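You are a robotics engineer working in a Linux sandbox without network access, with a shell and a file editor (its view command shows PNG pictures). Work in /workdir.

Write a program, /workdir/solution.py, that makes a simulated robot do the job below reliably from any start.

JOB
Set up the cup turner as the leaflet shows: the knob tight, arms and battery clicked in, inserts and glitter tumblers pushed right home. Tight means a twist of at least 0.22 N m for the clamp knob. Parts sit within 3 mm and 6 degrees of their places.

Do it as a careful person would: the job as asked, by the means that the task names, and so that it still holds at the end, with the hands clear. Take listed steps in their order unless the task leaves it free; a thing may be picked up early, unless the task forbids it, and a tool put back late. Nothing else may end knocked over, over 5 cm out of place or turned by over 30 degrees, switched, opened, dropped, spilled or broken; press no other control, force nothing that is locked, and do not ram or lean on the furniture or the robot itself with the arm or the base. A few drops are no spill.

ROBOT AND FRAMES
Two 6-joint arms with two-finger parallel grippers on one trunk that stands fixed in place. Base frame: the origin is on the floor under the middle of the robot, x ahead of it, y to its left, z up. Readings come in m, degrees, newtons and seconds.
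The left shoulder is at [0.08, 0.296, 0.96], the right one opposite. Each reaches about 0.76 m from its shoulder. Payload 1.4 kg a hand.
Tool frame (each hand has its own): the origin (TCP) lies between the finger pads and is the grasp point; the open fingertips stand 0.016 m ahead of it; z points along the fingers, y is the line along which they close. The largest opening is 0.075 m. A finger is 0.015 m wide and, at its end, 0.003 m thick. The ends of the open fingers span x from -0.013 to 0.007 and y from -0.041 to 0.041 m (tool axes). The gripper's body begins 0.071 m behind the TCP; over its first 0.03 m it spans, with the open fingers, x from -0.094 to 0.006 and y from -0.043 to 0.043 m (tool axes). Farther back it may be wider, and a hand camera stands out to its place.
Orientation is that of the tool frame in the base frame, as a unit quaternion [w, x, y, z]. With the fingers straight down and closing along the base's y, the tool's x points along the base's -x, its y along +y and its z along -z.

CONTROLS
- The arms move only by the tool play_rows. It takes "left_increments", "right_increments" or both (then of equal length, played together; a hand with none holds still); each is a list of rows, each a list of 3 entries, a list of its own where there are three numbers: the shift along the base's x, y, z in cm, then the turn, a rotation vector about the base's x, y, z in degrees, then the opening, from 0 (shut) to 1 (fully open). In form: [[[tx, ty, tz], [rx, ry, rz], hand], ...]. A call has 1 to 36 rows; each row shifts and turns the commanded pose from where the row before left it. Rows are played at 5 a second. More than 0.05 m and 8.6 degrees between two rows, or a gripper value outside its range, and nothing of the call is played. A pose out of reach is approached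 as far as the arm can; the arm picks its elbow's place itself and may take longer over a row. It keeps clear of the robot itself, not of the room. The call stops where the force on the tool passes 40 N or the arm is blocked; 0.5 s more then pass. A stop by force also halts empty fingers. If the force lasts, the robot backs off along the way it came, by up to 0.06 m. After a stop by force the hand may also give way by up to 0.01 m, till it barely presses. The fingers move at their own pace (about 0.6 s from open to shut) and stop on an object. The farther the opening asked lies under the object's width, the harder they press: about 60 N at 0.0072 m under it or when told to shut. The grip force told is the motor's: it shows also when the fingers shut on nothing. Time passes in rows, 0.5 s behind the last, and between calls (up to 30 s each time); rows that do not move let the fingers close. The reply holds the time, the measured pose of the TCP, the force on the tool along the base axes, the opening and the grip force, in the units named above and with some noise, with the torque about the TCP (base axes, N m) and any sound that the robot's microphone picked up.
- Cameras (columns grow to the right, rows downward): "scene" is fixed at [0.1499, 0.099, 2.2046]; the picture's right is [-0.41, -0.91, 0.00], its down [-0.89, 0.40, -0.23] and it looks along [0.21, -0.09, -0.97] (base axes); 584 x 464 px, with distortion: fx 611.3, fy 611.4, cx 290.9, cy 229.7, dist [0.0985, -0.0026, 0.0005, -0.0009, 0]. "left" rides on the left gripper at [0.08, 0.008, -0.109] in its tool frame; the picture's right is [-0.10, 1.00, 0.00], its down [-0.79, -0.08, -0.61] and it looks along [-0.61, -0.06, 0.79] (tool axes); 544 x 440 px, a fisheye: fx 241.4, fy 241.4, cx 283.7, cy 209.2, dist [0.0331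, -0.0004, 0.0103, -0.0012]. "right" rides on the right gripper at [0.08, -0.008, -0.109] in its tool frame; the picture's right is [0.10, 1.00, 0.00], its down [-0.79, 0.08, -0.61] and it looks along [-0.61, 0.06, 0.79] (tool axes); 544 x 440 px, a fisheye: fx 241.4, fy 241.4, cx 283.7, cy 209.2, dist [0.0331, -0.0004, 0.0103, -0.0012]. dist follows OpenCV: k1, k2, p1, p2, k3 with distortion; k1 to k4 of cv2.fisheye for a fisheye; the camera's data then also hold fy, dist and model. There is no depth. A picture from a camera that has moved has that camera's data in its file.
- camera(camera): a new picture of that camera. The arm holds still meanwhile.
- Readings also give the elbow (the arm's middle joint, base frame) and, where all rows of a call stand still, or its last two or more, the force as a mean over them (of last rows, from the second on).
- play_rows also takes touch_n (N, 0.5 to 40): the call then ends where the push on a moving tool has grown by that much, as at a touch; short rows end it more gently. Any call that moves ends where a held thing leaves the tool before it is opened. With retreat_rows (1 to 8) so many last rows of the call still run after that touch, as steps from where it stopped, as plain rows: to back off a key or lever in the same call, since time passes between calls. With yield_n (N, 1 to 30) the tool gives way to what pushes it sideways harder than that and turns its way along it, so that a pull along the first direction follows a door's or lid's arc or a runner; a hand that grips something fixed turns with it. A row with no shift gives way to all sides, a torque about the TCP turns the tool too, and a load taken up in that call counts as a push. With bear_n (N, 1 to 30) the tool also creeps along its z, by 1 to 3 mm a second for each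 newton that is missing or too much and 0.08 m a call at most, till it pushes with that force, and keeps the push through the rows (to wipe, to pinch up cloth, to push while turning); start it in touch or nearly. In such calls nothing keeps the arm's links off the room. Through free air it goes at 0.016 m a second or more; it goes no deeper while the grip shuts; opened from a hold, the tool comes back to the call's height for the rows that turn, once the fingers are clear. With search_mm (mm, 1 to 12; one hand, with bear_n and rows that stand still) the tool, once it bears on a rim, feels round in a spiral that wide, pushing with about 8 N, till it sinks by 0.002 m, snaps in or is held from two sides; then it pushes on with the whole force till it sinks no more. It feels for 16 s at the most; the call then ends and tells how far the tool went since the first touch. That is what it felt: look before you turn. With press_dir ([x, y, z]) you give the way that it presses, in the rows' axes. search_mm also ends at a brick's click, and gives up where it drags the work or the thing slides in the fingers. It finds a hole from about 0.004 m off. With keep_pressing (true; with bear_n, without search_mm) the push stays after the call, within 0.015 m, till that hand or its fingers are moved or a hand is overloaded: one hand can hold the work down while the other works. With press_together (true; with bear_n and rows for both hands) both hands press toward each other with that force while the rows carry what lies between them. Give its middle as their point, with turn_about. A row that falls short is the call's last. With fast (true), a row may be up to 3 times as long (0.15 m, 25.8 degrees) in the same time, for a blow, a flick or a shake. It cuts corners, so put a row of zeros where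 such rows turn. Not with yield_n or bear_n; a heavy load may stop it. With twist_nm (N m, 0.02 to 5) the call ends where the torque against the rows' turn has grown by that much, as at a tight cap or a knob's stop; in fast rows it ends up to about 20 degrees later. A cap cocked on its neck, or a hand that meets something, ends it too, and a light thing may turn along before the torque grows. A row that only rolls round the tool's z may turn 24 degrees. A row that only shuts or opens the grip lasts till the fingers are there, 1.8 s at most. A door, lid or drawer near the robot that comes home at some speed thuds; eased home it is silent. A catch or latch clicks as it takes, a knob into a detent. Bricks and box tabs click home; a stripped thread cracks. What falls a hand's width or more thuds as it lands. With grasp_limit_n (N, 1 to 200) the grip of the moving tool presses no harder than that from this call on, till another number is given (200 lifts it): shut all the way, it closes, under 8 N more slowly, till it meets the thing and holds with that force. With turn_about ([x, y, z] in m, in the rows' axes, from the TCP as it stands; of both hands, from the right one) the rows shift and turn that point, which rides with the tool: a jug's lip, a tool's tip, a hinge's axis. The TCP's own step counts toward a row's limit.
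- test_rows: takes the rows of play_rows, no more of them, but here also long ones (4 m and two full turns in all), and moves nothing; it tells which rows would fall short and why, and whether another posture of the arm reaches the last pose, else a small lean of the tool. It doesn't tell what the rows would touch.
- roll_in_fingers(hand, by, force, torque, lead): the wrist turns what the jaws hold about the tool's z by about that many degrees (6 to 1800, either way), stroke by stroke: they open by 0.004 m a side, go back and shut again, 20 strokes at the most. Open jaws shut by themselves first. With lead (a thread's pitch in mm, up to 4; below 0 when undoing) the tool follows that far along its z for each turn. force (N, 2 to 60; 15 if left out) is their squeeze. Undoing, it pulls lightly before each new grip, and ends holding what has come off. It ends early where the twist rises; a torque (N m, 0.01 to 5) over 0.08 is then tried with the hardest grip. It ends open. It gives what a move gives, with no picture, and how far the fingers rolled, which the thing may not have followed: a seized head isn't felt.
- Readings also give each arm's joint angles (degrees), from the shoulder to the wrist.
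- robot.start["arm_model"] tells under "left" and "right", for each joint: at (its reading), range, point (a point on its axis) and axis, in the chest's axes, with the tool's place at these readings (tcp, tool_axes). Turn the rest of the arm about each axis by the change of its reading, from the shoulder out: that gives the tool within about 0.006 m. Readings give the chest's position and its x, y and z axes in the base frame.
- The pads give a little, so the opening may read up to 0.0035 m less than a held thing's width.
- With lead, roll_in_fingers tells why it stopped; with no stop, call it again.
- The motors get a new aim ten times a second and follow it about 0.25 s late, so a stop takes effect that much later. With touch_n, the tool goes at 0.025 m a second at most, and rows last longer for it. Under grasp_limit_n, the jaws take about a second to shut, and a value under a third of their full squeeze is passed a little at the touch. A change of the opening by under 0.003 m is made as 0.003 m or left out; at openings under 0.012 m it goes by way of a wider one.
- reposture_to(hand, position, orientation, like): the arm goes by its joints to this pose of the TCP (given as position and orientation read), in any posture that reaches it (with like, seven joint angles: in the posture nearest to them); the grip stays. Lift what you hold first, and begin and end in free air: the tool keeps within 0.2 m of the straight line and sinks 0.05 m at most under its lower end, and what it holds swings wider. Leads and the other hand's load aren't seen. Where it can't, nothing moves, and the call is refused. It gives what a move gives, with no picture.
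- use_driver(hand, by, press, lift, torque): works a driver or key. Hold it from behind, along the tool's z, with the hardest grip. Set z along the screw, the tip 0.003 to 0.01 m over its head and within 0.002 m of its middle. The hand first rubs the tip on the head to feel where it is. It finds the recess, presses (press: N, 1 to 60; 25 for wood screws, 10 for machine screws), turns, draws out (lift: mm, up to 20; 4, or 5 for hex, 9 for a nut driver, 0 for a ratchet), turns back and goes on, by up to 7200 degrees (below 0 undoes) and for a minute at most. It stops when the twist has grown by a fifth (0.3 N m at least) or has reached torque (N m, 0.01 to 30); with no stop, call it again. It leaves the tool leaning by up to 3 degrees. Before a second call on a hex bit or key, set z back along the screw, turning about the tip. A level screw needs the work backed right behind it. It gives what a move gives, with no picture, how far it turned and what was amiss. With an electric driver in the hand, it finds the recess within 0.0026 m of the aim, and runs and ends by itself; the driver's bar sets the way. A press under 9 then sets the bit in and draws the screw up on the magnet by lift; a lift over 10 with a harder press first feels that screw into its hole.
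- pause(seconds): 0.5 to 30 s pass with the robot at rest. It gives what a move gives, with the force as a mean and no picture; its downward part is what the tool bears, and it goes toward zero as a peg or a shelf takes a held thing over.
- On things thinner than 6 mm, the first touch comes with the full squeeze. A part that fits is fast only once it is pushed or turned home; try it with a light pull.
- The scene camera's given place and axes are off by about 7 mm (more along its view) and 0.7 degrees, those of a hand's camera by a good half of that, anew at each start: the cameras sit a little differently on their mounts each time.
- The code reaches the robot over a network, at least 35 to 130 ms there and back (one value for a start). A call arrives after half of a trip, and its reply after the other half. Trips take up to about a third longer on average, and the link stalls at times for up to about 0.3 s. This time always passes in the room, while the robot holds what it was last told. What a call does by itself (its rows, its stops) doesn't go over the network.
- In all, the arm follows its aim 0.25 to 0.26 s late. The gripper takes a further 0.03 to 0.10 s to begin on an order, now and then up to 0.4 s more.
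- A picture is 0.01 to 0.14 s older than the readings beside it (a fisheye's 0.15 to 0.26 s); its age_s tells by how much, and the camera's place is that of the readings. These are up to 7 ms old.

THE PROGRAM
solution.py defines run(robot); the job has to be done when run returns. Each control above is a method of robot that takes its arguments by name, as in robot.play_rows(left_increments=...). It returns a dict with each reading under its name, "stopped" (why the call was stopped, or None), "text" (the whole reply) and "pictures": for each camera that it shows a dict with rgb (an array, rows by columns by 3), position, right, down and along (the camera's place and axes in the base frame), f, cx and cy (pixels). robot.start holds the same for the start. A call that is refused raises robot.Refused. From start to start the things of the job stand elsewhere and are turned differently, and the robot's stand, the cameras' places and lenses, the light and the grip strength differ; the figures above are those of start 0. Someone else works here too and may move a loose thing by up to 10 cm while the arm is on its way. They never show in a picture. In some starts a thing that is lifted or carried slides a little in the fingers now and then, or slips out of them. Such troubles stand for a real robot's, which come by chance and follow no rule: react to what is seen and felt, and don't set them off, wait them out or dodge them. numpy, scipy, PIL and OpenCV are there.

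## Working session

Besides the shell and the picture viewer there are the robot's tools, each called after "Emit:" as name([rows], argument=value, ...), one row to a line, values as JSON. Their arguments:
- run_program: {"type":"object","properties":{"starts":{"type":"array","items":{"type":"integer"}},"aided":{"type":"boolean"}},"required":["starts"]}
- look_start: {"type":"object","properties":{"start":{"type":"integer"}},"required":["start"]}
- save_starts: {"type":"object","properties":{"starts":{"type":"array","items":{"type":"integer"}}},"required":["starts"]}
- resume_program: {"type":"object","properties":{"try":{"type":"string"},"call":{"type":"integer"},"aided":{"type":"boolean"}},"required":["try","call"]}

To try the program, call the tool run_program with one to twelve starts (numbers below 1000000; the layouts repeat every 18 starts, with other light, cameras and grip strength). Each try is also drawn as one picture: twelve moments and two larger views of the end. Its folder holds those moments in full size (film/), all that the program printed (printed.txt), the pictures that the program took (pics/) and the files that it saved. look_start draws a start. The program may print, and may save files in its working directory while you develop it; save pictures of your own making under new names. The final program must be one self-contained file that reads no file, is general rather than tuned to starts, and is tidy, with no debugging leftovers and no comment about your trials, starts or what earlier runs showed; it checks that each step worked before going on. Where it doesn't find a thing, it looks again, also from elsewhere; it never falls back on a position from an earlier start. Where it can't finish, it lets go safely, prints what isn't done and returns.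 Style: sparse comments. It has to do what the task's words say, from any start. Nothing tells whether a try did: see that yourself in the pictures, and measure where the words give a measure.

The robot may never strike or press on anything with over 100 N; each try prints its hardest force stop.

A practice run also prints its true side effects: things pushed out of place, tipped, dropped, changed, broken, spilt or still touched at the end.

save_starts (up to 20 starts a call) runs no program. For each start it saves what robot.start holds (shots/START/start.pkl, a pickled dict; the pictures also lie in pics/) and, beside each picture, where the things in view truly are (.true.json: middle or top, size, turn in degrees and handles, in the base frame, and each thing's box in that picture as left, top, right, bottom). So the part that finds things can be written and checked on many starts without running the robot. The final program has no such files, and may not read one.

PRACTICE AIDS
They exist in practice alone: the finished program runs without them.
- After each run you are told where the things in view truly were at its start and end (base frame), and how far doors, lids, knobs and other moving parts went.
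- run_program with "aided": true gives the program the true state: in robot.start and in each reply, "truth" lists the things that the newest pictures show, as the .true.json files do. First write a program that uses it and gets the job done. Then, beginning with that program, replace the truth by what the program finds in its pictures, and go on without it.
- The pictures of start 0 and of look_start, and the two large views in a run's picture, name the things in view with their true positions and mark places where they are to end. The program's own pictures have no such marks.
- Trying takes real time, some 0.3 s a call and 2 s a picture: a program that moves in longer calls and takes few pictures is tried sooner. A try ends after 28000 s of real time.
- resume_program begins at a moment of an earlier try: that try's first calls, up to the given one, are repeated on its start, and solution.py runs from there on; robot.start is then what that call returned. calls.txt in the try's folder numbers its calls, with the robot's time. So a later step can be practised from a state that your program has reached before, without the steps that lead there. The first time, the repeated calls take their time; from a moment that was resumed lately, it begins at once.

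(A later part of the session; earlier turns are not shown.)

```bash
cd /workdir; cat dev/p4c_find.py; cat dev/p1_models.py | sed -n 1,138p
```

```text
# ---------------------------------------------------------------- finding parts

SIDES = [np.eye(4), turn(EX, 90), turn(EX, -90), turn(EY, 90), turn(EY, -90), turn(EX, 180)]
ALIKE = {"bar": [A @ B for A in turns(EZ, 180) for B in turns(EY, 180)], "knob": turns(EZ, 60), "pan": turns(EZ, 180),
         "arm": turns(EX, 90), "insert": [A @ B for A in turns(EZ, 180) for B in turns(EX, 5)],
         "red": turns(EX, 5), "blue": turns(EX, 5), "rest": turns(EZ, 180)}
FLAT = ("base", "turner", "rest")
FOOTING = {kind: np.vstack([SHAPES[kind].corners, PATCHES[kind][0][::3]]) for kind in SKINS}
FOOTING["knob"] = np.vstack([SHAPES["knob"].solids[0].corners]
                            + [apply(T, np.array([(0, 17, -0.5), (0, 17, 10.2)]) * MM) for T in turns(EZ, 60)])
SIGHTS = np.array([(T @ turn(EY, -up))[:3, 0] for up in range(15, 90, 15) for T in turns(EZ, 20 if up < 70 else 60)])
EXPOSED = {}  # for each of those lines of sight, the patches that the thing doesn't hide itself


def kind_of(group):
    """The kind of one part, or that of the base with all that is mounted on it."""
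    if len(group) == 1:
        return group[0].kind
    shape = Shape([solid.placed(inv(group[0].T) @ part.T) for part in group for solid in part.shape.solids])
    SHAPES["turner"], PATCHES["turner"], FOOTING["turner"] = shape, patches(shape, 1200), FOOTING["base"]
    rays = [PATCHES["turner"][0] - 5 * sight for sight in SIGHTS]
    EXPOSED["turner"] = np.array([shape.cast(5 * sight, unit(r))[0] > norm(r, axis=1) - 2 * MM for sight, r in zip(SIGHTS, rays)])
    return "turner"


def twins(kind, T):
    return T @ np.array(ALIKE.get(kind, [np.eye(4)]))


def likest(kind, T, other):
    """Of the poses that look the same as T, the one turned most like the other."""
    same = twins(kind, T)
    return same[(same[:, :3, :3] * other[:3, :3]).sum((1, 2)).argmax()]


def stands_like(kind, T, other):
    return (twins(kind, T)[:, 2, :3] @ other[2, :3]).max() > 0.9


def distinct(kind, poses, degrees):
    kept = []
    for T in poses:
        if not kept or np.einsum("aij,bij->ab", twins(kind, T)[:, :3, :3], np.array(kept)[:, :3, :3]).max() < 1 + 2 * np.cos(degrees * DEG):
            kept.append(T)
    return np.array(kept)


def misfit(tint, material, up):
    mean, sigma = tint_of(material, up)
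    off = (tint - mean) / sigma
    off[..., 0] *= np.where(off[..., 0] < 0, 0.5, 1)  # it may lie in a shadow
    return 0.5 * (off ** 2).sum(-1)


class Evidence:
    """What a picture shows that the known things don't explain."""

    def __init__(self, view, scene):
        self.view, self.eye = view, view.T[:3, 3]
        h, w = view.smooth.shape[:2]
        uv = np.stack(np.meshgrid(np.arange(0.5, w, 2), np.arange(0.5, h, 2)), -1)
        self.rays, self.size = view.rays(uv).reshape(-1, 3), uv.shape[:2]
        self.depth, _, self.material, self.normal = cast(scene + view.own, self.eye, self.rays)
        self.depth[~view.inside(uv).ravel()] = 0
        self.tint = np.log((view.smooth + FLARE) / (BOARD_COLOUR + FLARE)) @ TO_TINT
        board = self.tint[::2, ::2].reshape(-1, 3)[(self.material == MATERIAL["board"]) & (self.depth > 0)]
        board = board[board[:, 2] - board[:, 1] < 0.5]  # bluer still is a tumbler
        if len(board) > 100:
            blue = board[:, 2] - board[:, 1]
            white = np.median(board[(blue >= np.percentile(blue, 70)) & (blue <= np.percentile(blue, 90))], 0)
            off = misfit(board - white, MATERIAL["board"], np.ones(1))
            self.tint -= np.median(board[off <= max(off.min(), 4)], 0)
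        self.explain()

    def explain(self):
        material, up = (a.reshape(self.size) for a in (self.material, self.normal[:, 2]))
        fits = [misfit(self.tint[::2, ::2], np.roll(material, d, axis), np.roll(up, d, axis)) for d in (-1, 1) for axis in (0, 1)]
        self.explained = np.where(material == MATERIAL["none"], 1.0, np.minimum(np.min(fits, 0), 6))

    def add(self, part):
        depth, _, material, normal = cast([part], self.eye, self.rays)
        nearer = depth < self.depth
        self.depth[nearer], self.material[nearer], self.normal[nearer] = depth[nearer], material[nearer], normal[nearer]
        self.explain()

    def gain(self, points, materials, up):
        """How much better (-1 to 1) the picture is explained with such faces there, and where that is seen."""
        uv = np.rint(self.view.project(points) / 2).astype(int)
        u, v = (np.clip(uv[..., k], 0, self.size[1 - k] - 1) for k in (0, 1))
        seen = norm(points - self.eye, axis=-1) < self.depth.reshape(self.size)[v, u] + 4 * MM
        return np.clip((self.explained[v, u] - misfit(self.tint[2 * v, 2 * u], materials, up)) / 3, -1, 1) * seen, seen

    def weigh(self, kind, poses):
        """For a part at each pose: the gain summed over its outline, and the size of that outline."""
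        points, normals, materials = PATCHES[kind]
        points, normals = swept(poses, points), normals @ np.swapaxes(poses[:, :3, :3], 1, 2)
        pick = np.nonzero(np.einsum("ijk,ijk->ij", normals, self.eye - points) > 0)
        points, normals = points[pick], normals[pick]
        size = (normals * (self.eye - points)).sum(1) / norm(self.eye - points, axis=1) ** 3
        if kind in EXPOSED:
            sight = np.einsum("ni,nij->nj", self.eye - points, poses[pick[0], :3, :3])
            size *= EXPOSED[kind][(sight @ SIGHTS.T).argmax(1), pick[1]]
        gain, seen = self.gain(points, materials[pick[1]], unit(normals)[:, 2])
        return [np.bincount(pick[0], size * g, len(poses)) for g in (gain, seen)]


class Relief:
    """The height of what lies on the table."""

    STEP, CORNER, SIZE = 0.003, np.array([0.05, -0.75]), (270, 500)

    def __init__(self, parts):
        self.grid = np.stack(np.meshgrid(*map(np.arange, self.SIZE), indexing="ij"), -1) * self.STEP + self.CORNER
        self.height = np.full(self.SIZE, TABLE_LEVEL - 0.1)
        for part in parts:
            self.add(part)

    def add(self, part):
        eye = np.r_[part.T[:2, 3], 300.0]
        rays = unit(np.c_[self.grid.reshape(-1, 2), np.full(np.prod(self.SIZE), TABLE_LEVEL)] - eye)
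        height = np.maximum(eye[2] + cast([part], eye, rays)[0] * rays[:, 2], 0)
        self.height = np.maximum(self.height, cv2.erode(height.reshape(self.SIZE), np.ones((2, 2))))

    def at(self, points):
        cell = np.clip(((points[..., :2] - self.CORNER) / self.STEP + 1).astype(int), 0, np.array(self.SIZE) - 1)
        return self.height[cell[..., 0], cell[..., 1]]

    def lowest(self, kind, poses):
        """The height at which a part comes to lie in each of these poses."""
        points = swept(poses, FOOTING[kind])
        return poses[:, 2, 3] + (self.at(points) - points[..., 2]).max(1)

    def flatten(self, kind, T):
        """T laid level on its nearest side, as it may lie on a brink."""
        up = T[:3, np.abs(T[2, :3]).argmax()]
        T = pose(T[:3, 3], rot(np.cross(up * np.sign(up[2]), EZ)) @ T[:3, :3])
        return moved(T, (self.lowest(kind, T[None])[0] - T[2, 3]) * EZ)

    def settle(self, kind, T):
        """T tipped into the nearest stable pose."""
        for degrees in (4, 4, 4, 3, 2, 2, 1, 1, 0.5, 0.5, 0.25) * (kind not in FLAT) + (0,):
            tips = [np.eye(3)] + [rot(Y[:3, 0] * degrees * DEG) for Y in turn(EZ, heading(T[:3, np.abs(T[2, :3]).argmin()])) @ np.array(turns(EZ, 15))]
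            tried = pose(T[:3, 3], np.array(tips) @ T[:3, :3])
            tried[:, 2, 3] = self.lowest(kind, tried)
            T = tried[(tried[:, 2, 3] + 1e-6 * (np.arange(len(tips)) > 0)).argmin()]
        return T


class Finder:
    """Looks for parts in some pictures, by their colours first and then by their edges."""

    def __init__(self, world, views, lost=()):
        self.world, self.lost = world, list(lost)
        self.evidence = [Evidence(view, self.scene(view)) for view in views]
        self.floor = Relief(world.fixtures[:2])
        self.relief = copy.copy(self.floor)
        for part in world.known(self.lost):
            self.relief.add(part)

    def scene(self, view):
        return [p for p in self.world.scenery(view.hand) + self.world.fixtures[2:3] if p not in self.lost]

    def add(self, part):
        for known in self.evidence + [self.relief]:
            known.add(part)

    def peaks(self, kind, relief, near, count=3):
        points, _, materials = PATCHES[kind]
        material = np.bincount(materials).argmax()
        size = np.sort(np.ptp(points[materials == material], axis=0))
        grid, ground = relief.grid[::2, ::2], relief.height[::2, ::2]
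        total = np.zeros_like(ground)
        for share in (0.5, 0.9):
            points = np.dstack([grid, ground + share * size[0]])
            gains, seen = zip(*(e.gain(points, material, np.array([[[0.2]], [[1.0]]])) for e in self.evidence))
            total += np.max(gains, 1).sum(0) / (np.sum(seen, 0) + 1)
        total = cv2.GaussianBlur(total, (0, 0), np.sqrt(size[1] * size[2]) / 5 / (2 * relief.STEP))
        total[(np.abs(apply(inv(self.world.board.T), np.dstack([grid, ground]))) > (0.225, 0.54, 0.1)).any(-1)] = -9
        if near is not None:
            total -= 2 * (norm(grid - near[:2], axis=-1) / 0.2) ** 4
        found = []
        for _ in range(count):
            k = np.unravel_index(total.argmax(), total.shape)
            if not found or total[k] > max(0.3 * best, 0):
                best = total[k] if not found else best
                found.append(np.r_[grid[k], ground[k]])
            total[norm(grid - grid[k], axis=-1) < 0.5 * size[2] + 0.015] = -9
        return found

    def climb(self, kind, relief, evidence, poses, scales):
        """Nudge each pose into one that explains the pictures better; gives them with their values, best first."""
        size = np.ptp(SHAPES[kind].corners, axis=0)
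        rows, dims = np.arange(len(poses)), 3 if kind in FLAT else 6

        def nudged(poses, amounts):
            """The poses moved by these amounts: along, across, round, up, and tipped both ways."""
            lying = poses[:, :2, :3] * size
            along = lying[rows, :, norm(lying, axis=1).argmax(1)]
            axes = spin(EZ, np.arctan2(along[:, 1], along[:, 0]))
            reach = np.abs(np.swapaxes(axes, 1, 2) @ poses[:, :3, :3]) @ size
            by = np.zeros(amounts.shape[:2] + (6,))
            by[..., [0, 1, 5, 2, 3, 4][:dims]] = amounts
            shifts = by[..., :3] * (reach * (0.2, 0.2, 0) + 0.004)[:, None] @ np.swapaxes(axes, 1, 2)
            turned = Rotation.from_rotvec((by[..., 3:] * 0.22 @ np.swapaxes(axes, 1, 2)).reshape(-1, 3)).as_matrix()
            tried = pose((poses[:, None, :3, 3] + shifts).reshape(-1, 3), turned @ poses[:, :3, :3].repeat(by.shape[1], 0))
            floor = relief.lowest(kind, tried)
            above = np.maximum(poses[:, 2, 3] - relief.lowest(kind, poses), 0)[:, None] + shifts[..., 2]
            tried[:, 2, 3] = floor + np.clip(above.ravel(), 0, 0.008)
            gain, outline = np.sum([e.weigh(kind, tried) for e in evidence], 0)
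            lifted = tried[:, 2, 3] - floor + 0.7 * (tried[:, 2, 3] - TABLE_LEVEL)
            return tried.reshape(len(poses), -1, 4, 4), gain.reshape(len(poses), -1), outline.mean(), lifted.reshape(len(poses), -1)

        for scale in scales:
            steps = np.r_[np.zeros((1, dims)), np.eye(dims), -np.eye(dims)] * scale
            tried, gain, outline, lifted = nudged(poses, np.tile(steps, (len(poses), 1, 1)))
            values = gain / (outline + 1e-6) - 4 * lifted
            ahead, back = np.maximum(values[:, 1:] - values[:, :1], 0).reshape(-1, 2, dims).swapaxes(0, 1)
            joint, gain, _, lifted = nudged(poses, np.sign(ahead - back)[:, None] * scale)
            tried, values = np.hstack([tried, joint]), np.hstack([values, gain / (outline + 1e-6) - 4 * lifted])
            poses, value = tried[rows, values.argmax(1)], values.max(1)
        return poses[np.argsort(-value)], np.sort(value)[::-1]

    def judge(self, kind, T, evidence, tilt):
        """Fit the edges of a part at about T; gives the pose, what its edges and colours earn, and out of how much."""
        part, sigma = new_part(kind, T), spread((4, 4, 0.5 * tilt), (tilt, tilt, 5), level(T))
        scenes = [self.scene(e.view) + [part] for e in evidence]
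        locate(evidence[0].view, part, [part], scenes[0], sigma, 1)
        for reach, widths in ((5, (3, 2)), (4, (1.6, 1.2, 1))):
            edge_sets = [Edges(e.view, [part], scene, reach) for e, scene in zip(evidence, scenes)]
            adjust(edge_sets, {part: (T, sigma)}, widths)
        gain, outline = np.sum([e.weigh(kind, part.T[None]) for e in evidence], 0)[:, 0]
        counts = [edges.weight.sum() if edges.count else 0 for edges in edge_sets]
        return part.T, (np.dot([edges.quality() - 0.35 for edges in edge_sets], counts), gain), (sum(counts) + 10, outline + 1e-3)

    def clearest(self, kind, T):
        outlines = [e.weigh(kind, T[None])[1][0] for e in self.evidence]
        return [self.evidence[k] for k in np.argsort(outlines)[::-1][:4]]

    def confirm(self, kind, T):
        T, earned, out_of = self.judge(kind, T, self.clearest(kind, T), 0.1 if kind in FLAT else 1.5)
        return 0.35 + np.divide(earned, out_of).sum(), T

    def find(self, kind, near, before):
        """The merit (about 1 if sure) and pose of the likeliest such part; before is how it stood when last seen."""
        relief = self.floor if kind in FLAT else self.relief
        turned = distinct(kind, [Y @ S for S in SIDES[:1 if kind in FLAT else 6] for Y in turns(EZ, 20)], 15)
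        spots, found = [], [(0.0, before)]
        starts = [(peak, pose(peak - EZ, turned[:, :3, :3])) for peak in self.peaks(kind, relief, near)]
        if kind == "turner":
            starts.append((before[:3, 3], np.array([before @ shift(x, y) for x, y in itertools.product(range(-90, 91, 30), repeat=2)])))
        for spot, poses in starts:
            evidence = self.clearest(kind, pose(spot + 0.02 * EZ))
            poses, values = self.climb(kind, relief, evidence[:3], poses, (1, 0.8))
            spots.append((values[0], evidence, poses))
        spots.sort(key=lambda spot: -spot[0])
        for value, evidence, poses in spots:
            if value > 0 and (value > spots[0][0] - 0.25 or max(merit for merit, _ in found) < 1.2):
                poses = self.climb(kind, relief, evidence, distinct(kind, poses, 30)[:12], (0.8, 0.6, 0.4, 0.25))[0]
                turned_over = [poses[0] @ S @ Y for S in SIDES[:1 if kind in FLAT else 6] for Y in turns(EZ, 90)]
                turned_over = pose(poses[0, :3, 3] - EZ, np.array(turned_over)[:, :3, :3])
                poses = distinct(kind, np.r_[poses[:1], turned_over, poses[1:4]], 25)
                poses = self.climb(kind, relief, evidence, poses, (0.6, 0.4, 0.25, 0.15))[0]
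                usual = np.array([stands_like(kind, T, before) for T in poses])
                poses = poses[(np.cumsum(usual) <= 5) & usual | (np.arange(len(poses)) < 5)]
                if kind == "rest":
                    poses = [poses[0] @ shift(x=x) for x in range(-60, 61, 12)]
                judged = [self.judge(kind, relief.settle(kind, T), evidence, 0.5) for T in poses]
                if kind not in FLAT and np.ptp(relief.at(apply(poses[0], 1.1 * SKINS[kind]))) > 2 * MM:
                    judged += [self.judge(kind, relief.flatten(kind, poses[0]), evidence, 0.5)]
                    judged += [self.judge(kind, T, evidence, 4) for T in poses[:2]]
                fitted, earned, out_of = map(np.array, zip(*judged))
                merits = 0.35 + (earned / np.maximum(np.median(out_of, 0), 0.8 * out_of)).sum(1) - 0.15 * (np.arange(len(judged)) > len(poses))
                found += zip(merits, fitted)
        merit, T = max(found, key=lambda f: f[0] + 0.08 * stands_like(kind, f[1], before))
        return merit, likest(kind, T, before)

# ---------------------------------------------------------------- the kit
# Each part's frame is that of its place on the base: x towards the motors, y left, z up.

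BLOCK_X, POST_Y, STATIONS = 62.4, 20.0, (68.0, -28.0)
PLATE_TOP, POCKET_FLOOR, POST_TOP, STUD_TOP = 17.4, 32.0, 102.0, 118.0
PAN_X, DOCK = -31.5, (62.2, -92.5)
BOARD_SIZE, BOARD_THICKNESS, TABLE_LEVEL = (340.0, 820.0), 8.0, 0.74


def block(x, y, z, material="none"):
    return Solid(list(itertools.product(x, y, z)), material)


def base_solids():
    solids = [box(about(0, 190), about(0, 236), (2, PLATE_TOP), "plate")]
    outer, inner, z = about(BLOCK_X, 63.4), about(BLOCK_X, 52), (PLATE_TOP, 46)
    left, right = (about(y, 48) for y in STATIONS)
    for y in ((POST_Y - 80, right[0]), (right[1], left[0]), (left[1], POST_Y + 80)):
        solids.append(box(outer, y, z, "black"))
    for y in (left, right):
        solids += [box((outer[0], inner[0]), y, z, "black"), box((inner[1], outer[1]), y, z, "black"),
                   box(inner, y, (PLATE_TOP, POCKET_FLOOR), "black")]
    solids += [box(about(BLOCK_X, 14), about(POST_Y, 14), (46, POST_TOP), "metal"),
               cylinder(EZ, (POST_TOP, STUD_TOP), 2.6, "metal", (BLOCK_X, POST_Y, 0))]
    for y in STATIONS:
        solids += frame(about(PAN_X, 105.1), about(y, 59), (PLATE_TOP, 18.7), 4.9, "black")
    return solids + frame(about(DOCK[0], 46), about(DOCK[1], 31.6), (PLATE_TOP, 29.6), 2.4, "black")


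def knob_solids():
    lobe = np.array([(0, 0), (12.3, -7.1), (16.6, -2.4), (16.6, 2.4), (12.3, 7.1)])
    solids = [cylinder(EZ, (-10.5, -0.5), 9.2, "black")]
    for k in range(6):
        outline = lobe @ turn(EZ, 60 * k)[:2, :2]
        low, high = (np.c_[outline, np.full(5, z)] for z in (-0.5, 10.2))
        edges = [(ring[i], ring[i + 1]) for ring in (low, high) for i in (1, 2, 3)]
        solids.append(Solid(np.vstack([low, high]), "black", edges + [(low[i], high[i]) for i in (2, 3)], step=2))
    return solids


def tumbler_solids(colour):
    return [cylinder(EX, (-49.8, 50), (27.9, 28.4), colour), cylinder(EX, (-50, -49.8), 27.9, "metal", rims=())]


def finger_solids(sign, with_edges):
    levels = [(16, 6.3, -5.7, 2.8, 0), (-10.8, 6.4, -28.6, 7.5, 0.7), (-44, 6.6, -52.3, 21.3, 2.4), (-56, 7, -94, 27, 3)]
    rings = [np.array([(front, sign * pad, z), (front, sign * thick, z), (back, sign * (pad + thick / 2), z),
                       (back, sign * pad, z)]) for z, front, back, thick, pad in levels]
    solids = []
    for k, (a, b) in enumerate(zip(rings, rings[1:])):
        edges = [(a[i], b[i]) for i in (0, 1, 3)] + [(a[0], a[1]), (a[0], a[3])] * (k == 0)
        solids.append(Solid(np.vstack([a, b]), "hand", edges if with_edges and k < 2 else (), step=1.5))
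    return solids


SHAPES = {kind: Shape(solids) for kind, solids in {
    "base": base_solids(),
    "motor": [box((-24.8, 24.8), about(0, 46), about(0, 62), "grey"),
              box((-43, -24.8), about(0, 8), about(9, 8), "metal"),
              cylinder(EX, (-25, -24.8), 14.8, "black", (0, 0, 9), rims=(0,))],
    "bar": frame(about(0, 15.2), about(0, 15.2), (-5, 5), (6.1, 67.1), "alu"),
    "knob": knob_solids(),
    "pan": frame(about(0, 100), about(0, 54), about(0, 17), 2, "pink")
    + [box(about(0, 100), about(0, 54), (-8.5, -6.5), "pink")],
    "arm": [box((29.5, 52.5), about(0, 24), about(0, 24), "white"), cylinder(EX, (-51, 29.5), 7.9, "white"),
            cylinder(EX, (-52.5, -51), (6.5, 7.9), "white", rims=()), cylinder(EX, (-2.6, 1.7), 11.9, "white")],
    "insert": [cylinder(EX, (-24.2, 24.2), 25, "green"), cylinder(EX, (-26, -24.2), (22.6, 25), "green", rims=(0,)),
               cylinder(EX, (24.2, 26), (25, 22.6), "green", rims=(1,)), cylinder(EX, (-26.1, 26.1), 8.6, "bore")],
    "red": tumbler_solids("red"),
    "blue": tumbler_solids("blue"),
    "battery": [box(about(0, 44), about(0, 30), about(0, 42), "orange"),
                box(about(0, 35.5), (-15.1, -14), about(8, 15), "label")],
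    "rest": [box(about(0, 200), (-28, -15), (0, 11), "rest"), box(about(0, 200), (15, 28), (0, 11), "rest"),
             block(about(0, 200), (-15, 15), (0, 3), "rest")],
    "board": [box(*(about(0, s) for s in BOARD_SIZE), (-0.5, 0), "board", step=6),
              block(*(about(0, s) for s in BOARD_SIZE), (-BOARD_THICKNESS, -0.5), "rest")],
    "table": [block((-210, 600), (-610, 620), (-40, -BOARD_THICKNESS), "wood")],
    "finger+": finger_solids(1, True),
    "finger-": finger_solids(-1, True),
    "palm": [block((-95, 8), (-66, 66), (-100, -50), "hand")],
    "neck": [cylinder(EZ, (-200, -100), 33, "hand", (-44.5, 0, 0))],
    "wrist": [cylinder(EZ, (-140, -100), 31, "hand", (-44.5, 0, 0)), cylinder(EZ, (-270, -140), 48, "hand", (-44.5, 0, 0)),
              block((66, 110), (-25, 25), (-143, -99), "hand"), block((-15, 70), (-10, 10), (-135, -115), "hand")],
    "leaflet": [Solid([(x, y, z) for y in (-290, 290) for x, z in ((205, -8), (400, -8), (290, 270), (400, 270))], "none")],
    "wall": [block((-600, 600), (-700, -605), (-50, 800))],
    "backdrop": [block((-2000, 2000), (-2000, 2000), (200, 300), "white"),
                 block((-300, -200), (-2000, 2000), (-2000, 2000), "white")],
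}.items()}


def new_part(kind, T, parent=None):
    return Part(kind, SHAPES[kind], T, parent)


def skin(solids, step):
    """Points spread over the surface of some solids."""
    points = []
    for solid in solids:
        for a, b, c in solid.corners[ConvexHull(solid.corners).simplices]:
            n = int(max(norm(b - a), norm(c - a), norm(c - b)) / (step * MM)) + 1
            u, v = (g.ravel()[:, None] / n for g in np.mgrid[:n + 1, :n + 1])
            points.append((a + u * (b - a) + v * (c - a))[(u + v)[:, 0] < 1 + 1e-9])
    points = np.vstack([s.corners for s in solids] + points)
    return points[np.unique(np.floor(points / (0.8 * step * MM)), axis=0, return_index=True)[1]]


FINGER_SKIN = {s: np.vstack([skin(finger_solids(s, False)[:1], 6), skin(finger_solids(s, False)[1:], 11)]) for s in (1, -1)}
BODY_SKIN = np.vstack([skin([block((-95, 8), (-45, 45), (-100, -56))], 13), skin(SHAPES["wrist"].solids, 18)])
SKINS = {kind: skin(SHAPES[kind].solids, 8) for kind in
         ("base", "motor", "bar", "knob", "pan", "arm", "insert", "red", "blue", "battery", "rest")}


def patches(shape, count):
    """Equal patches of the open surface: their middles, normals (as long as the area) and materials."""
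    rng = np.random.default_rng(0)
    hulls = [ConvexHull(solid.corners) for solid in shape.solids]
    triangles = np.vstack([hull.points[hull.simplices] for hull in hulls])
    normals = np.vstack([hull.equations[:, :3] for hull in hulls])
    materials = np.repeat(shape.materials, [len(hull.simplices) for hull in hulls])
    areas = norm(np.cross(triangles[:, 1] - triangles[:, 0], triangles[:, 2] - triangles[:, 0]), axis=1) / 2
    k = np.searchsorted(np.cumsum(areas), (np.arange(8 * count) + 0.5) / (8 * count) * areas.sum())
    points = np.einsum("nc,ncx->nx", rng.dirichlet((1, 1, 1), len(k)), triangles[k])
    bare = np.nonzero(shape.distance(points + 0.05 * MM * normals[k]) > 0)[0]
    pick = bare[np.linspace(0, len(bare) - 1, count).astype(int)]
    return points[pick], normals[k[pick]] * areas.sum() * len(bare) / len(k) / count, materials[k[pick]]


PATCHES = {kind: patches(SHAPES[kind], 900 if kind == "base" else 400) for kind in SKINS}


def finger_skin(width):
    return np.vstack([FINGER_SKIN[s] + s * width / 2 * EY for s in (1, -1)])


def gripper_parts(T, width, parent=None):
    return [new_part(kind, T @ pose(side * width / 2 * EY), parent)
            for kind, side in (("finger+", 1), ("finger-", -1), ("palm", 0))]
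```

```bash
cd /workdir; ls runs/041_start276 | head -20; ls runs/041_start276 | grep -E "^v024[0-9]"; ls runs/041_start276/pics | grep -E "^24[0-9]"; grep -E "bar" runs/041_start276/log.txt | grep -E "sought bar|relocate bar|^TRUTH|FOUND|survey" | cut -c1-200 | head -20
```

```text
calls.txt
film
film.png
log.txt
pics
printed.txt
solution.py
v0030.jpg
v0034.jpg
v0040.jpg
v0043.jpg
v0051.jpg
v0054.jpg
v0058.jpg
v0064.jpg
v0067.jpg
v0075.jpg
v0080.jpg
v0084.jpg
v0090.jpg
v0243.jpg
v0248.jpg
241_right.json
241_right.png
243_right.json
243_right.png
248_right.json
248_right.png
TRUTH start [495.0 166.0 748.0|-0.0 -0.0 -94.0] base [ 0.  0. 59.] y0 t0; motor [-156.   47.   31.] y92 t90; pan [-362. -168.    8.] y10 t0; insert [-243. -123.   30.] y92 t90; tumbler [309.   9.  35.
   sought bar q0.63 moved [-1.9 -0.2 0.7|-0.5 1.3 -1.0] err [-9.6  1.  -1.4] y95.0 t17
  relocate bar 1 stayed 1.24 found 1.45 [-0.0 -1.1 4.6|1.9 -35.5 -0.6]
TRUTH end [437.0 57.0 748.0|0.0 0.0 -3.0] base [ 0.  0. 59.] y0 t0; motor [54. 68. 63.] y0 t90; insert [-67. 357.  30.] y1 t90; tumbler [  55. -197.   35.] y1 t90; motor [ 53. -28.  63.] y0 t90; pan [
```

```bash
cd /workdir; grep "^TRUTH start" runs/041_start276/log.txt | tr ';' '\n' | grep -n -E "bar|rest|base"; grep "^TRUTH end" runs/041_start276/log.txt | tr ';' '\n' | grep -n -E "bar|rest|base"; cat dev/p4d_survey.py; cat dev/lab.py
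```

```text
1:TRUTH start [495.0 166.0 748.0|-0.0 -0.0 -94.0] base [ 0.  0. 59.] y0 t0
10: bar [ -67. -207.    3.] y-81 t17
15: rest [-245.  -57.    5.] y92 t0
1:TRUTH end [437.0 57.0 748.0|0.0 0.0 -3.0] base [ 0.  0. 59.] y0 t0
9: bar [-154.  182.    3.] y-172 t17
14: rest [ -1. 357.   5.] y1 t0
15: rest [  10. -198.    5.] y1 t0

def find_board(views):
    """The pose at which a rectangle of the board's size is bluest against a band round it."""
    step, top = 0.008, TABLE_LEVEL + BOARD_THICKNESS * MM
    x, y = np.meshgrid(np.arange(0.05, 0.85, step), np.arange(-0.8, 0.8, step), indexing="ij")
    grid = np.stack([x, y, np.full_like(x, top)], -1)
    total, count = np.zeros_like(x), np.ones_like(x)
    for view in views:
        uv, eye = view.project(grid), view.T[:3, 3]
        seen = view.inside(uv) & np.isinf(cast(view.own, eye, unit(grid - eye).reshape(-1, 3))[0]).reshape(x.shape)
        colour = np.log(view.sample(uv) + 0.05)
        total += seen * np.clip(colour[..., 2] - colour[..., 0], -0.4, 0.4)
        count += seen
    best = []
    for yaw in np.arange(-30, 30.1, 1.0):
        patch = np.stack(np.meshgrid(np.arange(-40, 41), np.arange(-70, 71), [0], indexing="ij"), -1)[:, :, 0] * step
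        out = (np.abs(apply(turn(EZ, -yaw), patch)[..., :2]) - np.array(BOARD_SIZE) * MM / 2).max(-1)
        kernel = np.clip(-out / step, -1, 1) * (np.abs(out) < 0.04)
        score = cv2.filter2D(total / count, -1, kernel / np.abs(kernel).sum(), borderType=cv2.BORDER_CONSTANT)
        best.append((score.max(), tuple(grid.reshape(-1, 3)[score.argmax()]), yaw))
    score, at, yaw = max(best)
    return pose(at) @ turn(EZ, yaw), score


def calibrate(world, views):
    """Set the board, and both hands against it, from their first pictures."""
    for hand in world.hands:
        hand.find_mount([view for view in views if view.hand is hand])
    for view in views:
        view.hand.place(view)
    world.set_board(find_board(views)[0])
    for hand in world.hands:
        own, trials = [view for view in views if view.hand is hand], []
        for first in range(len(own)):
            hand.calibration = Calibration(hand.linkage)
            trials.append((sum(world.register(view).quality for view in own[first:] + own[:first]), hand.calibration))
        hand.calibration = max(trials, key=lambda trial: trial[0])[1]
    drift = np.mean([hand.calibration.state[Calibration.ROOM] for hand in world.hands], 0) * (1, 1, 0, 0, 0, 1)
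    world.board.T = pose(Calibration.PIVOT) @ exp6(-drift) @ pose(-Calibration.PIVOT) @ world.board.T
    for hand in world.hands:
        hand.calibration.state[Calibration.ROOM] -= drift
    for view in views:
        world.register(view)


# Where the left hand looks from first (x, y, z, yaw, tilt); the right hand mirrors it.
OUTLOOKS = [(0.27, 0.38, 1.0, -15, 20), (0.30, 0.12, 0.99, -35, 22), (0.40, 0.12, 0.96, 5, 12),
            (0.42, 0.33, 0.95, -45, 10), (0.32, 0.33, 0.93, 15, 18)]
ROUNDS = ("base", "red blue insert insert rest rest", "red blue insert insert pan pan motor motor battery bar arm arm knob")
SURE = 0.75


def leaning(point, yaw, tilt):
    return pose(point) @ turn(EZ, yaw) @ turn(EY, -tilt) @ DOWN


def look_round(world):
    views = []
    outlooks = {hand: [leaning((x, 0.05 + hand.sign * y, z), hand.sign * yaw, tilt) for x, y, z, yaw, tilt in OUTLOOKS]
                for hand in world.hands}
    for hand in world.hands:
        hand.go(outlooks[hand][0])
    for hand in world.hands:
        for T, opening in zip(outlooks[hand], itertools.cycle((1.0, 0.6))):
            hand.opening = opening
            hand.go(T, speed=0.04, rest=2)
            views.append(hand.picture())
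        hand.go(outlooks[hand][0])
    return views


def survey(world):
    """Find the board and all that lies on it."""
    views, merits = look_round(world), {}
    calibrate(world, views)
    for kinds in ROUNDS:
        world.parts = [part for part in world.parts if part.kind in FLAT]
        finder = Finder(world, views)
        for kind in kinds.split():
            merit, T = finder.find(kind, None, turn(EX, -90 * (kind == "battery")))
            part = new_part(kind, T if merit else world.board.T @ T)
            part.slack, part.lost, merits[part] = resting(T, 1.5, 1.5, 0.15 if kind in FLAT else 1), merit < 0.3, merit
            world.parts.append(part)
            if not part.lost:
                finder.add(part)
            if kind == "base":
                world.base = part
                if merit < SURE:
                    seek(world, part, views)
        for view in views:
            world.register(view)
    LOG("SURVEY", " ".join("%s %.2f" % (p.kind, merits[p]) for p in world.parts))
    world.parts = [part for part in world.parts if not (part.kind == "rest" and part.lost)]
    for part in world.parts:
        if merits[part] < SURE and part.kind not in FLAT:
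            seek(world, part)


def peek(world, point, earlier=(), hidden=()):
    """Take a picture of that point, from another side than the earlier ones."""
    options = []
    for hand, yaw, tilt, far in itertools.product(world.hands, range(-90, 91, 30), (0, 20, 40), (140, 190)):
        T = leaning(point, yaw, tilt) @ shift(x=-35, z=-far)
        eye, room = (T @ hand.mount)[:3, 3], hand.reaches(T)
        if room > 8 and T[2, 3] > TABLE_LEVEL + 0.16 and clearance(swept([T], hand.skin()), world.fixtures + world.lying())[0] > 0.025:
            blocked = cast(world.lying(hidden), eye, unit(point - eye)[None])[0][0] < norm(point - eye) - 0.03
            fresh = min([norm(eye - view.T[:3, 3]) for view in earlier] + [0.15])
            cost = 3 * bool(hand.held) + 3 * blocked - 20 * fresh + 10 / room + far / 100 + gap(hand.T, T)[0]
            options.append((cost, len(options), hand, T))
    for _, _, hand, T in sorted(options)[:6]:
        world.park(world.other(hand))
        hand.opening = hand.opening if hand.held else 1.0
        if world.route(hand, T):
            world.travel(hand, T)
            return hand
    return None


def relocate(world, part, views, near):
    """Put the part where these pictures show it; tells whether they do."""
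    finder, kind = Finder(world, views, world.group(part)), kind_of(world.group(part))
    stayed, found = finder.confirm(kind, part.T), finder.find(kind, near, part.T)
    merit, T = stayed if stayed[0] + 0.12 > found[0] else found
    LOG("  relocate", part.kind, len(views), "stayed %.2f found %.2f" % (stayed[0], found[0]), P6(inv(part.T) @ found[1]))
    if merit > (0.5 if T is stayed[1] and not part.lost else SURE - 0.075 * (len(views) - 1)):
        part.T, part.lost = T, False
        part.slack = resting(T, 1.5, 1.5, 0.1 if part.kind in FLAT else 1)
        return True
    return False


def seek(world, part, views=()):
    """Look for a part from round about where it was, and then all over the table."""
    views, here = list(views), np.r_[part.T[:2, 3], world.board.T[2, 3] + 0.02]
    around = [apply(world.board.T, (x, y, 0.02)) for x in (-0.11, 0.09) for y in (-0.42, -0.21, 0, 0.21, 0.42)]
    part.lost = True
    for point in [here] * 3 + sorted(around, key=lambda p: norm(p - here)):
        hand = peek(world, point, views, world.group(part))
        if hand:
            views.append(world.look(hand))
            if relocate(world, part, views[-4:], point):
                world.register(views[-1], part)
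                return
    raise Trouble("the %s is nowhere to be seen" % part.kind)


def inspect(world, hand, part):
    """Make sure of a part that may have been moved; tells whether this hand sees it about where it was thought to be."""
    before, part.slack = part.T, resting(part.T, 3, 3, 0.1 if part.kind in FLAT else 1)
    view = world.look(hand, part)
    if relocate(world, part, [view], part.T[:3, 3]):
        world.register(view, part)
    else:
        seek(world, part, [view])
        return False
    distance, angle = gap(before, part.T)
    return distance < 0.006 and angle < 8

import pickle,time,sys,traceback
_f=open('log.txt','w')
np.set_printoptions(precision=1,suppress=True,linewidth=200)
class Skip(Exception):pass
class Abort(Exception):pass
_tr=[0];CAP=2200
def LOG(*a):
    print(*a,file=_f,flush=True)
    if a[0]=='TROUBLE':
        _tr[0]+=1
        if 'base is nowhere' in str(a[2]):raise Abort()
        if _tr[0]>=6:raise Skip()
_mount=Job.mount
def mount(self,seat):
    _tr[0]=0
    if seat.on and not seat.on.done:return
    try:_mount(self,seat)
    except Skip:
        LOG('SKIP',seat.name);_tr[0]=-99
        try:self.recover(seat,3)
        except Trouble as t:LOG('SKIP2',t)
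    LOG('TIME',seat.name,self.world.link.last['t'])
    if (seat.kind in('motor','bar','knob') or any(p.lost for p in self.world.parts)) and not self.home(seat):raise Trouble('dev stop')
Job.mount=mount
_check=Job.check
Job.check=lambda self:_check(self) if all(s.done for s in self.seats) else None
def P6(T): return '[%s|%s]'%(' '.join('%.1f'%v for v in T[:3,3]*1e3),' '.join('%.1f'%v for v in rotvec(T)/DEG))
def describe(T):
    z=T[:3,2];return 't%d/y%d'%(np.degrees(np.arccos(-z[2])),heading(-T[:3,0]))
def render(view,parts,scene,sc=2):
    im=cv2.resize((view.smooth[...,::-1]*255).astype(np.uint8),None,fx=sc,fy=sc,interpolation=cv2.INTER_CUBIC)
    e=Edges(view,parts,scene,4)
    if e.count:
        off,w=e.match(np.zeros(e.count),1.0)
        for (u,v),ww in zip(e.uv,w/np.maximum(e.weight,1e-6)):
            cv2.circle(im,(int(((u+.5)*sc-.5)*8),int(((v+.5)*sc-.5)*8)),6,(0,255,0) if ww>0.25 else (0,0,255),-1,cv2.LINE_AA,3)
    return np.ascontiguousarray(im[::-1,::-1])
_call=Link.call;_n=[0];_t=[0]
def call(self,name,**a):
    r=_call(self,name,**a);_n[0]+=1
    if name not in('camera','test_rows'):
        h=a.get('hand') or next((k[:-11] for k in a if 'incr' in k),'left')
        o={k:(np.round(v,2).tolist() if not isinstance(v,(bool,str)) else v) for k,v in a.items() if 'incr' not in k}
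        extra={k:v for k,v in r.items() if not k.startswith(("stopped","stops so far","the left tool","the right tool")) and k not in('text','truth','pictures','t','stopped','chest position','chest axes') and not k.startswith(('left_','right_','left j','right j'))}
        if h+'_position' in r:LOG('  #%d t%.0f'%(_n[0],r['t']),name[:4],h[0],len(a.get(h+'_increments',[])),o or '',np.array(r[h+'_position'])*1e3,'F',np.array(r[h+'_ft_force']),'M',r[h+'_torque'],'w%.1f g%.0f'%(r[h+'_width']*1e3,r[h+'_grip_force']),r['stopped'] or '',extra or '')
    if name=='test_rows' and 'fall short' in r['text']:
        _t[0]+=1
        if _t[0]%20==1:LOG('  test #%d'%_n[0],r['text'][r['text'].find('(row'):][:70])
    if r.get('t',0)>CAP and name=='play_rows':raise Abort()
    if name=='camera':self.truth=r.get('truth') or []
    return r
Link.call=call
NAMES={'base':'turner base','motor':'turner motor','bar':'clamp bar','knob':'clamp knob','pan':'drip pan','arm':'turner arm','insert':'cup insert','red':'glitter tumbler','blue':'glitter tumbler','battery':'battery pack','rest':'cup rest'}
def true_base(w):
    b=[t for t in getattr(w.link,'truth',[]) if t['name']=='turner base']
    if b:return pose(b[0]['centre'])@turn(EZ,b[0]['yaw']+90)@shift(z=-59)
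def against_truth(w,p):
    c=apply(p.T,p.shape.centre);ts=[t for t in getattr(w.link,'truth',[]) if t['name']==NAMES[p.kind]]
    if not ts:return ''
    B=true_base(w)
    if B is not None and p is not w.base and norm(c-w.base.T[:3,3])<0.2:
        c=apply(inv(w.base.T),c);t=min(ts,key=lambda t:norm(apply(inv(B),t['centre'])-c));e=apply(inv(B),t['centre'])
        return 'true(base) %s err %s t%s'%(e*1e3,(c-e)*1e3,t['tilt'])
    t=min(ts,key=lambda t:norm(t['centre']-c));return 'err %s y%s t%s'%((c-t['centre'])*1e3,t['yaw'],t['tilt'])
_look=World.look
def look(self,hand,*sought):
    t0=time.process_time();before=hand.T;g=hand.held.local if hand.held else None;old={p:p.T for p in sought}
    view=_look(self,hand,*sought)
    LOG(' look #%d'%_n[0],hand.side,'q%.2f'%view.quality,'corr',P6(inv(before)@hand.T),' '.join('%s:%d/%.2f'%(p.kind,*v) for p,v in view.seen.items() if v[0]>=10),'cpu%.1f'%(time.process_time()-t0))
    for p in sought:LOG('   sought',p.kind,'q%.2f'%view.seen.get(p,(0,0))[1],'moved',P6(inv(old[p])@p.T),against_truth(self,p))
    if g is not None:LOG('   held q%.2f'%view.held_quality,'moved',P6(inv(g)@hand.held.local),against_truth(self,hand.held))
    cv2.imwrite('v%04d.jpg'%_n[0],render(view,[self.board]+self.known()+view.own[:2]+view.own[3:],self.fixtures[:2]+self.known()),[1,80])
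    return view
World.look=look
def TRUTH(w,tag):
    if 'truth' not in w.link.robot.start:return
    w.link.call('camera',camera='scene');B=true_base(w)
    if B is not None:LOG('TRUTH',tag,P6(B),'; '.join('%s %s y%.0f t%s'%(t['name'].split()[-1],(apply(inv(B),t['centre'])*1e3).round(),wrap(t['yaw']+90-heading(B[:3,0])),t['tilt']) for t in w.link.truth))
_run=run
def run(robot):
    try:_run(robot)
    except Abort:LOG('ABORT')
    except Exception:
        LOG('CRASH',traceback.format_exc());raise
    finally:LOG('END cpu %.0f calls %d'%(time.process_time(),_n[0]))
```

View /workdir/runs/041_start276/v0243.jpg

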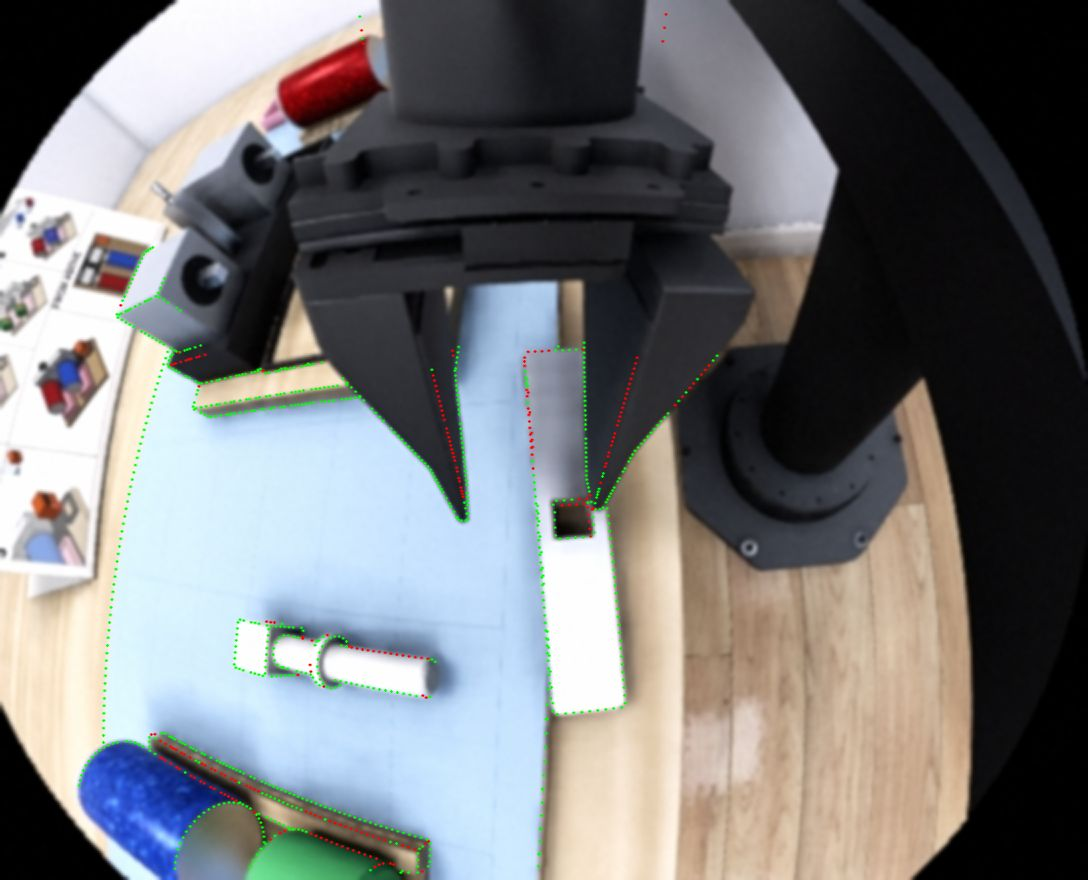

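```bash
cd /workdir; cat dev/load.py; cat tmp/n1.py; cat tmp/dry.py | head -60; ls shots | head -50
```

```text
import os,glob
os.environ['OMP_NUM_THREADS']='1';os.environ['OPENBLAS_NUM_THREADS']='1'
for _f in sorted(glob.glob("/workdir/dev/p[0-9]*.py"))+["/workdir/dev/truth.py","/workdir/dev/dbg.py"]:
    exec(compile(open(_f).read(),_f,'exec'))
exec(open('rp.py').read().split("if __name__")[0])
def describe(T):
    z=T[:3,2];return 't%d/y%d'%(np.degrees(np.arccos(-z[2])),heading(-T[:3,0]))
def LOG(*a):print('    ',*[str(x)[:200] for x in a])
def attempt(w,pl,p,goals):
    for k in range(3):
        t0=time.time();m=pl.next_move(p,goals)
        if m:print('  ok %.0fs'%(time.time()-t0));return
        try:h,T,op,by=plan_nudge(pl,p)
        except Trouble as e:print('  ',e,'%.0fs'%(time.time()-t0));return
        print('  nudge',h.side,describe(T),P6(T),op,by*1e3,'reach %.0f'%h.reaches(T),'%.0fs'%(time.time()-t0),flush=True);p.T=moved(p.T,by*(1,1,0))
o=Old(33,int(sys.argv[1]));o.surveyed();w=o.w;pl=Planner(w)
for l in open(o.d+'/log.txt'):
    if l.startswith('DRAGGED'):
        a,b=l[8:].strip().strip('[]').split('|');w.base.T=w.board.T@pose(np.array(a.split(),float)*MM,rot(np.array(b.split(),float)*DEG))
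kind,count=('bar',2) if o.k==247 else ('battery',12)
o.mount(count);p=[p for p in w.parts if p.kind==kind][0];T0=p.T;print(P6(T0),P6(w.board.T))
for a in (0,-15,-30,25):
    print('turn',a);p.T=pose(T0[:3,3],(turn(EZ,a)@T0)[:3,:3]);attempt(w,pl,p,o.S[count].places())
exec(open('/workdir/dev/load.py').read())
last=[]
def LOG(*a):last[:]=a
def P6(T):return ''
pl=None
for i in list(map(int,sys.argv[1:])) or range(18):
    w=fake_world(i);t0=time.time();out=[]
    if pl is None:pl=Planner(w)
    pl.world=w
    for it in range(12):
        path,off=plan_base(w,2)
        if not path:break
        if off:
            ghosts=[new_part('base',T) for T in path[::4]+path[-1:]]
            try:m=pl.next_move(off[0],pl.rated(off[0],pl.stops(off[0],ghosts,True,24),[p for s in seats(ghosts[-1]) if s.kind==off[0].kind for p in s.places()]));off[0].T=m.place.T;out.append('clear %s %s %s'%(off[0].kind,last[2],(apply(inv(w.board.T),m.place.T[:3,3])*1e3).round()))
            except Trouble as e:out.append(str(e));break
        else:
            m,p=plan_drag(pl,path);w.base.T=p[-1];L=inv(w.board.T)@p[-1];out.append('drag %s %s %d/%d (%.0f,%.0f,%.0f)'%(m.hand.side[0],describe(p[-1]@m.grasp),len(p),len(path),L[0,3]*1e3,L[1,3]*1e3,heading(L[:3,0])))
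    print(i,w.base.T[:2,3].round(2),'u%.1f'%unhandiness(w,w.base.T[None,:3,3])[0],'; '.join(out));out=[]
    for seat in seats(w.base):
        c=[p for p in w.parts if p.kind==seat.kind and p.parent is None]
        part=min(c,key=lambda p:-(inv(w.board.T)@p.T)[1,3]*np.sign(seat.local[1,3]))
        try:
            m=pl.next_move(part,seat.places())
            if not m:
                by=plan_nudge(pl,part)[3];part.T=moved(part.T,by*(1,1,0));out.append('NUDGE');m=pl.next_move(part,seat.places())
            if not m:raise Trouble()
            mv=last[3];cost=float(last[2])
            out.append('%s %s %s %.0f'%(seat.kind[:3],''.join(m[0][0] for m in mv),mv[-1][1].split('/')[0],cost-5*len(mv)))
        except Trouble:out.append(seat.kind.upper()+' FAIL')
        part.parent=w.base;part.local=seat.local;seat.part=part
        try:
            if seat.kind=='knob':h,g,sp=plan_turning(w,seat.T@shift(z=7.5)@turn(EZ,i*7));out[-1]+=' T(%s %s %d)'%(h.side[0],describe(g),sp)
            if seat.kind in AXLE:
                t1=time.time();h,T,H=plan_press(w,seat,apply(part.T,(part.shape.corners[:,0].min(),0,0))+0.014*EZ*(seat.kind=='insert'),0.003);out[-1]+=' P(%s %s %s %d)'%(h.side[0],describe(T),describe(H),apply(inv(w.base.T)@H,(0,0,.016))[1]*1e3-seat.local[1,3]*1e3)
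            if seat.kind=='pan':h,T=plan_top_press(w,part,apply(part.T,(0,0,-.0065)));out[-1]+=' P(%s %s)'%(h.side[0],describe(T))
            if seat.kind=='battery':h,T=plan_top_press(w,part,apply(part.T,(0,0,.021)));out[-1]+=' P(%s %s)'%(h.side[0],describe(T))
        except Trouble as e:out[-1]+=' PFAIL'
        if plan_base(w,7)[0]:out.append('REARR')
    print('    ','|'.join(out),'%.0fs'%(time.time()-t0),flush=True)
0
1
10
11
12
13
14
15
16
17
199
2
200
202
203
205
207
210
213
234
240
244
247
248
250
3
4
5
6
7
8
9
```

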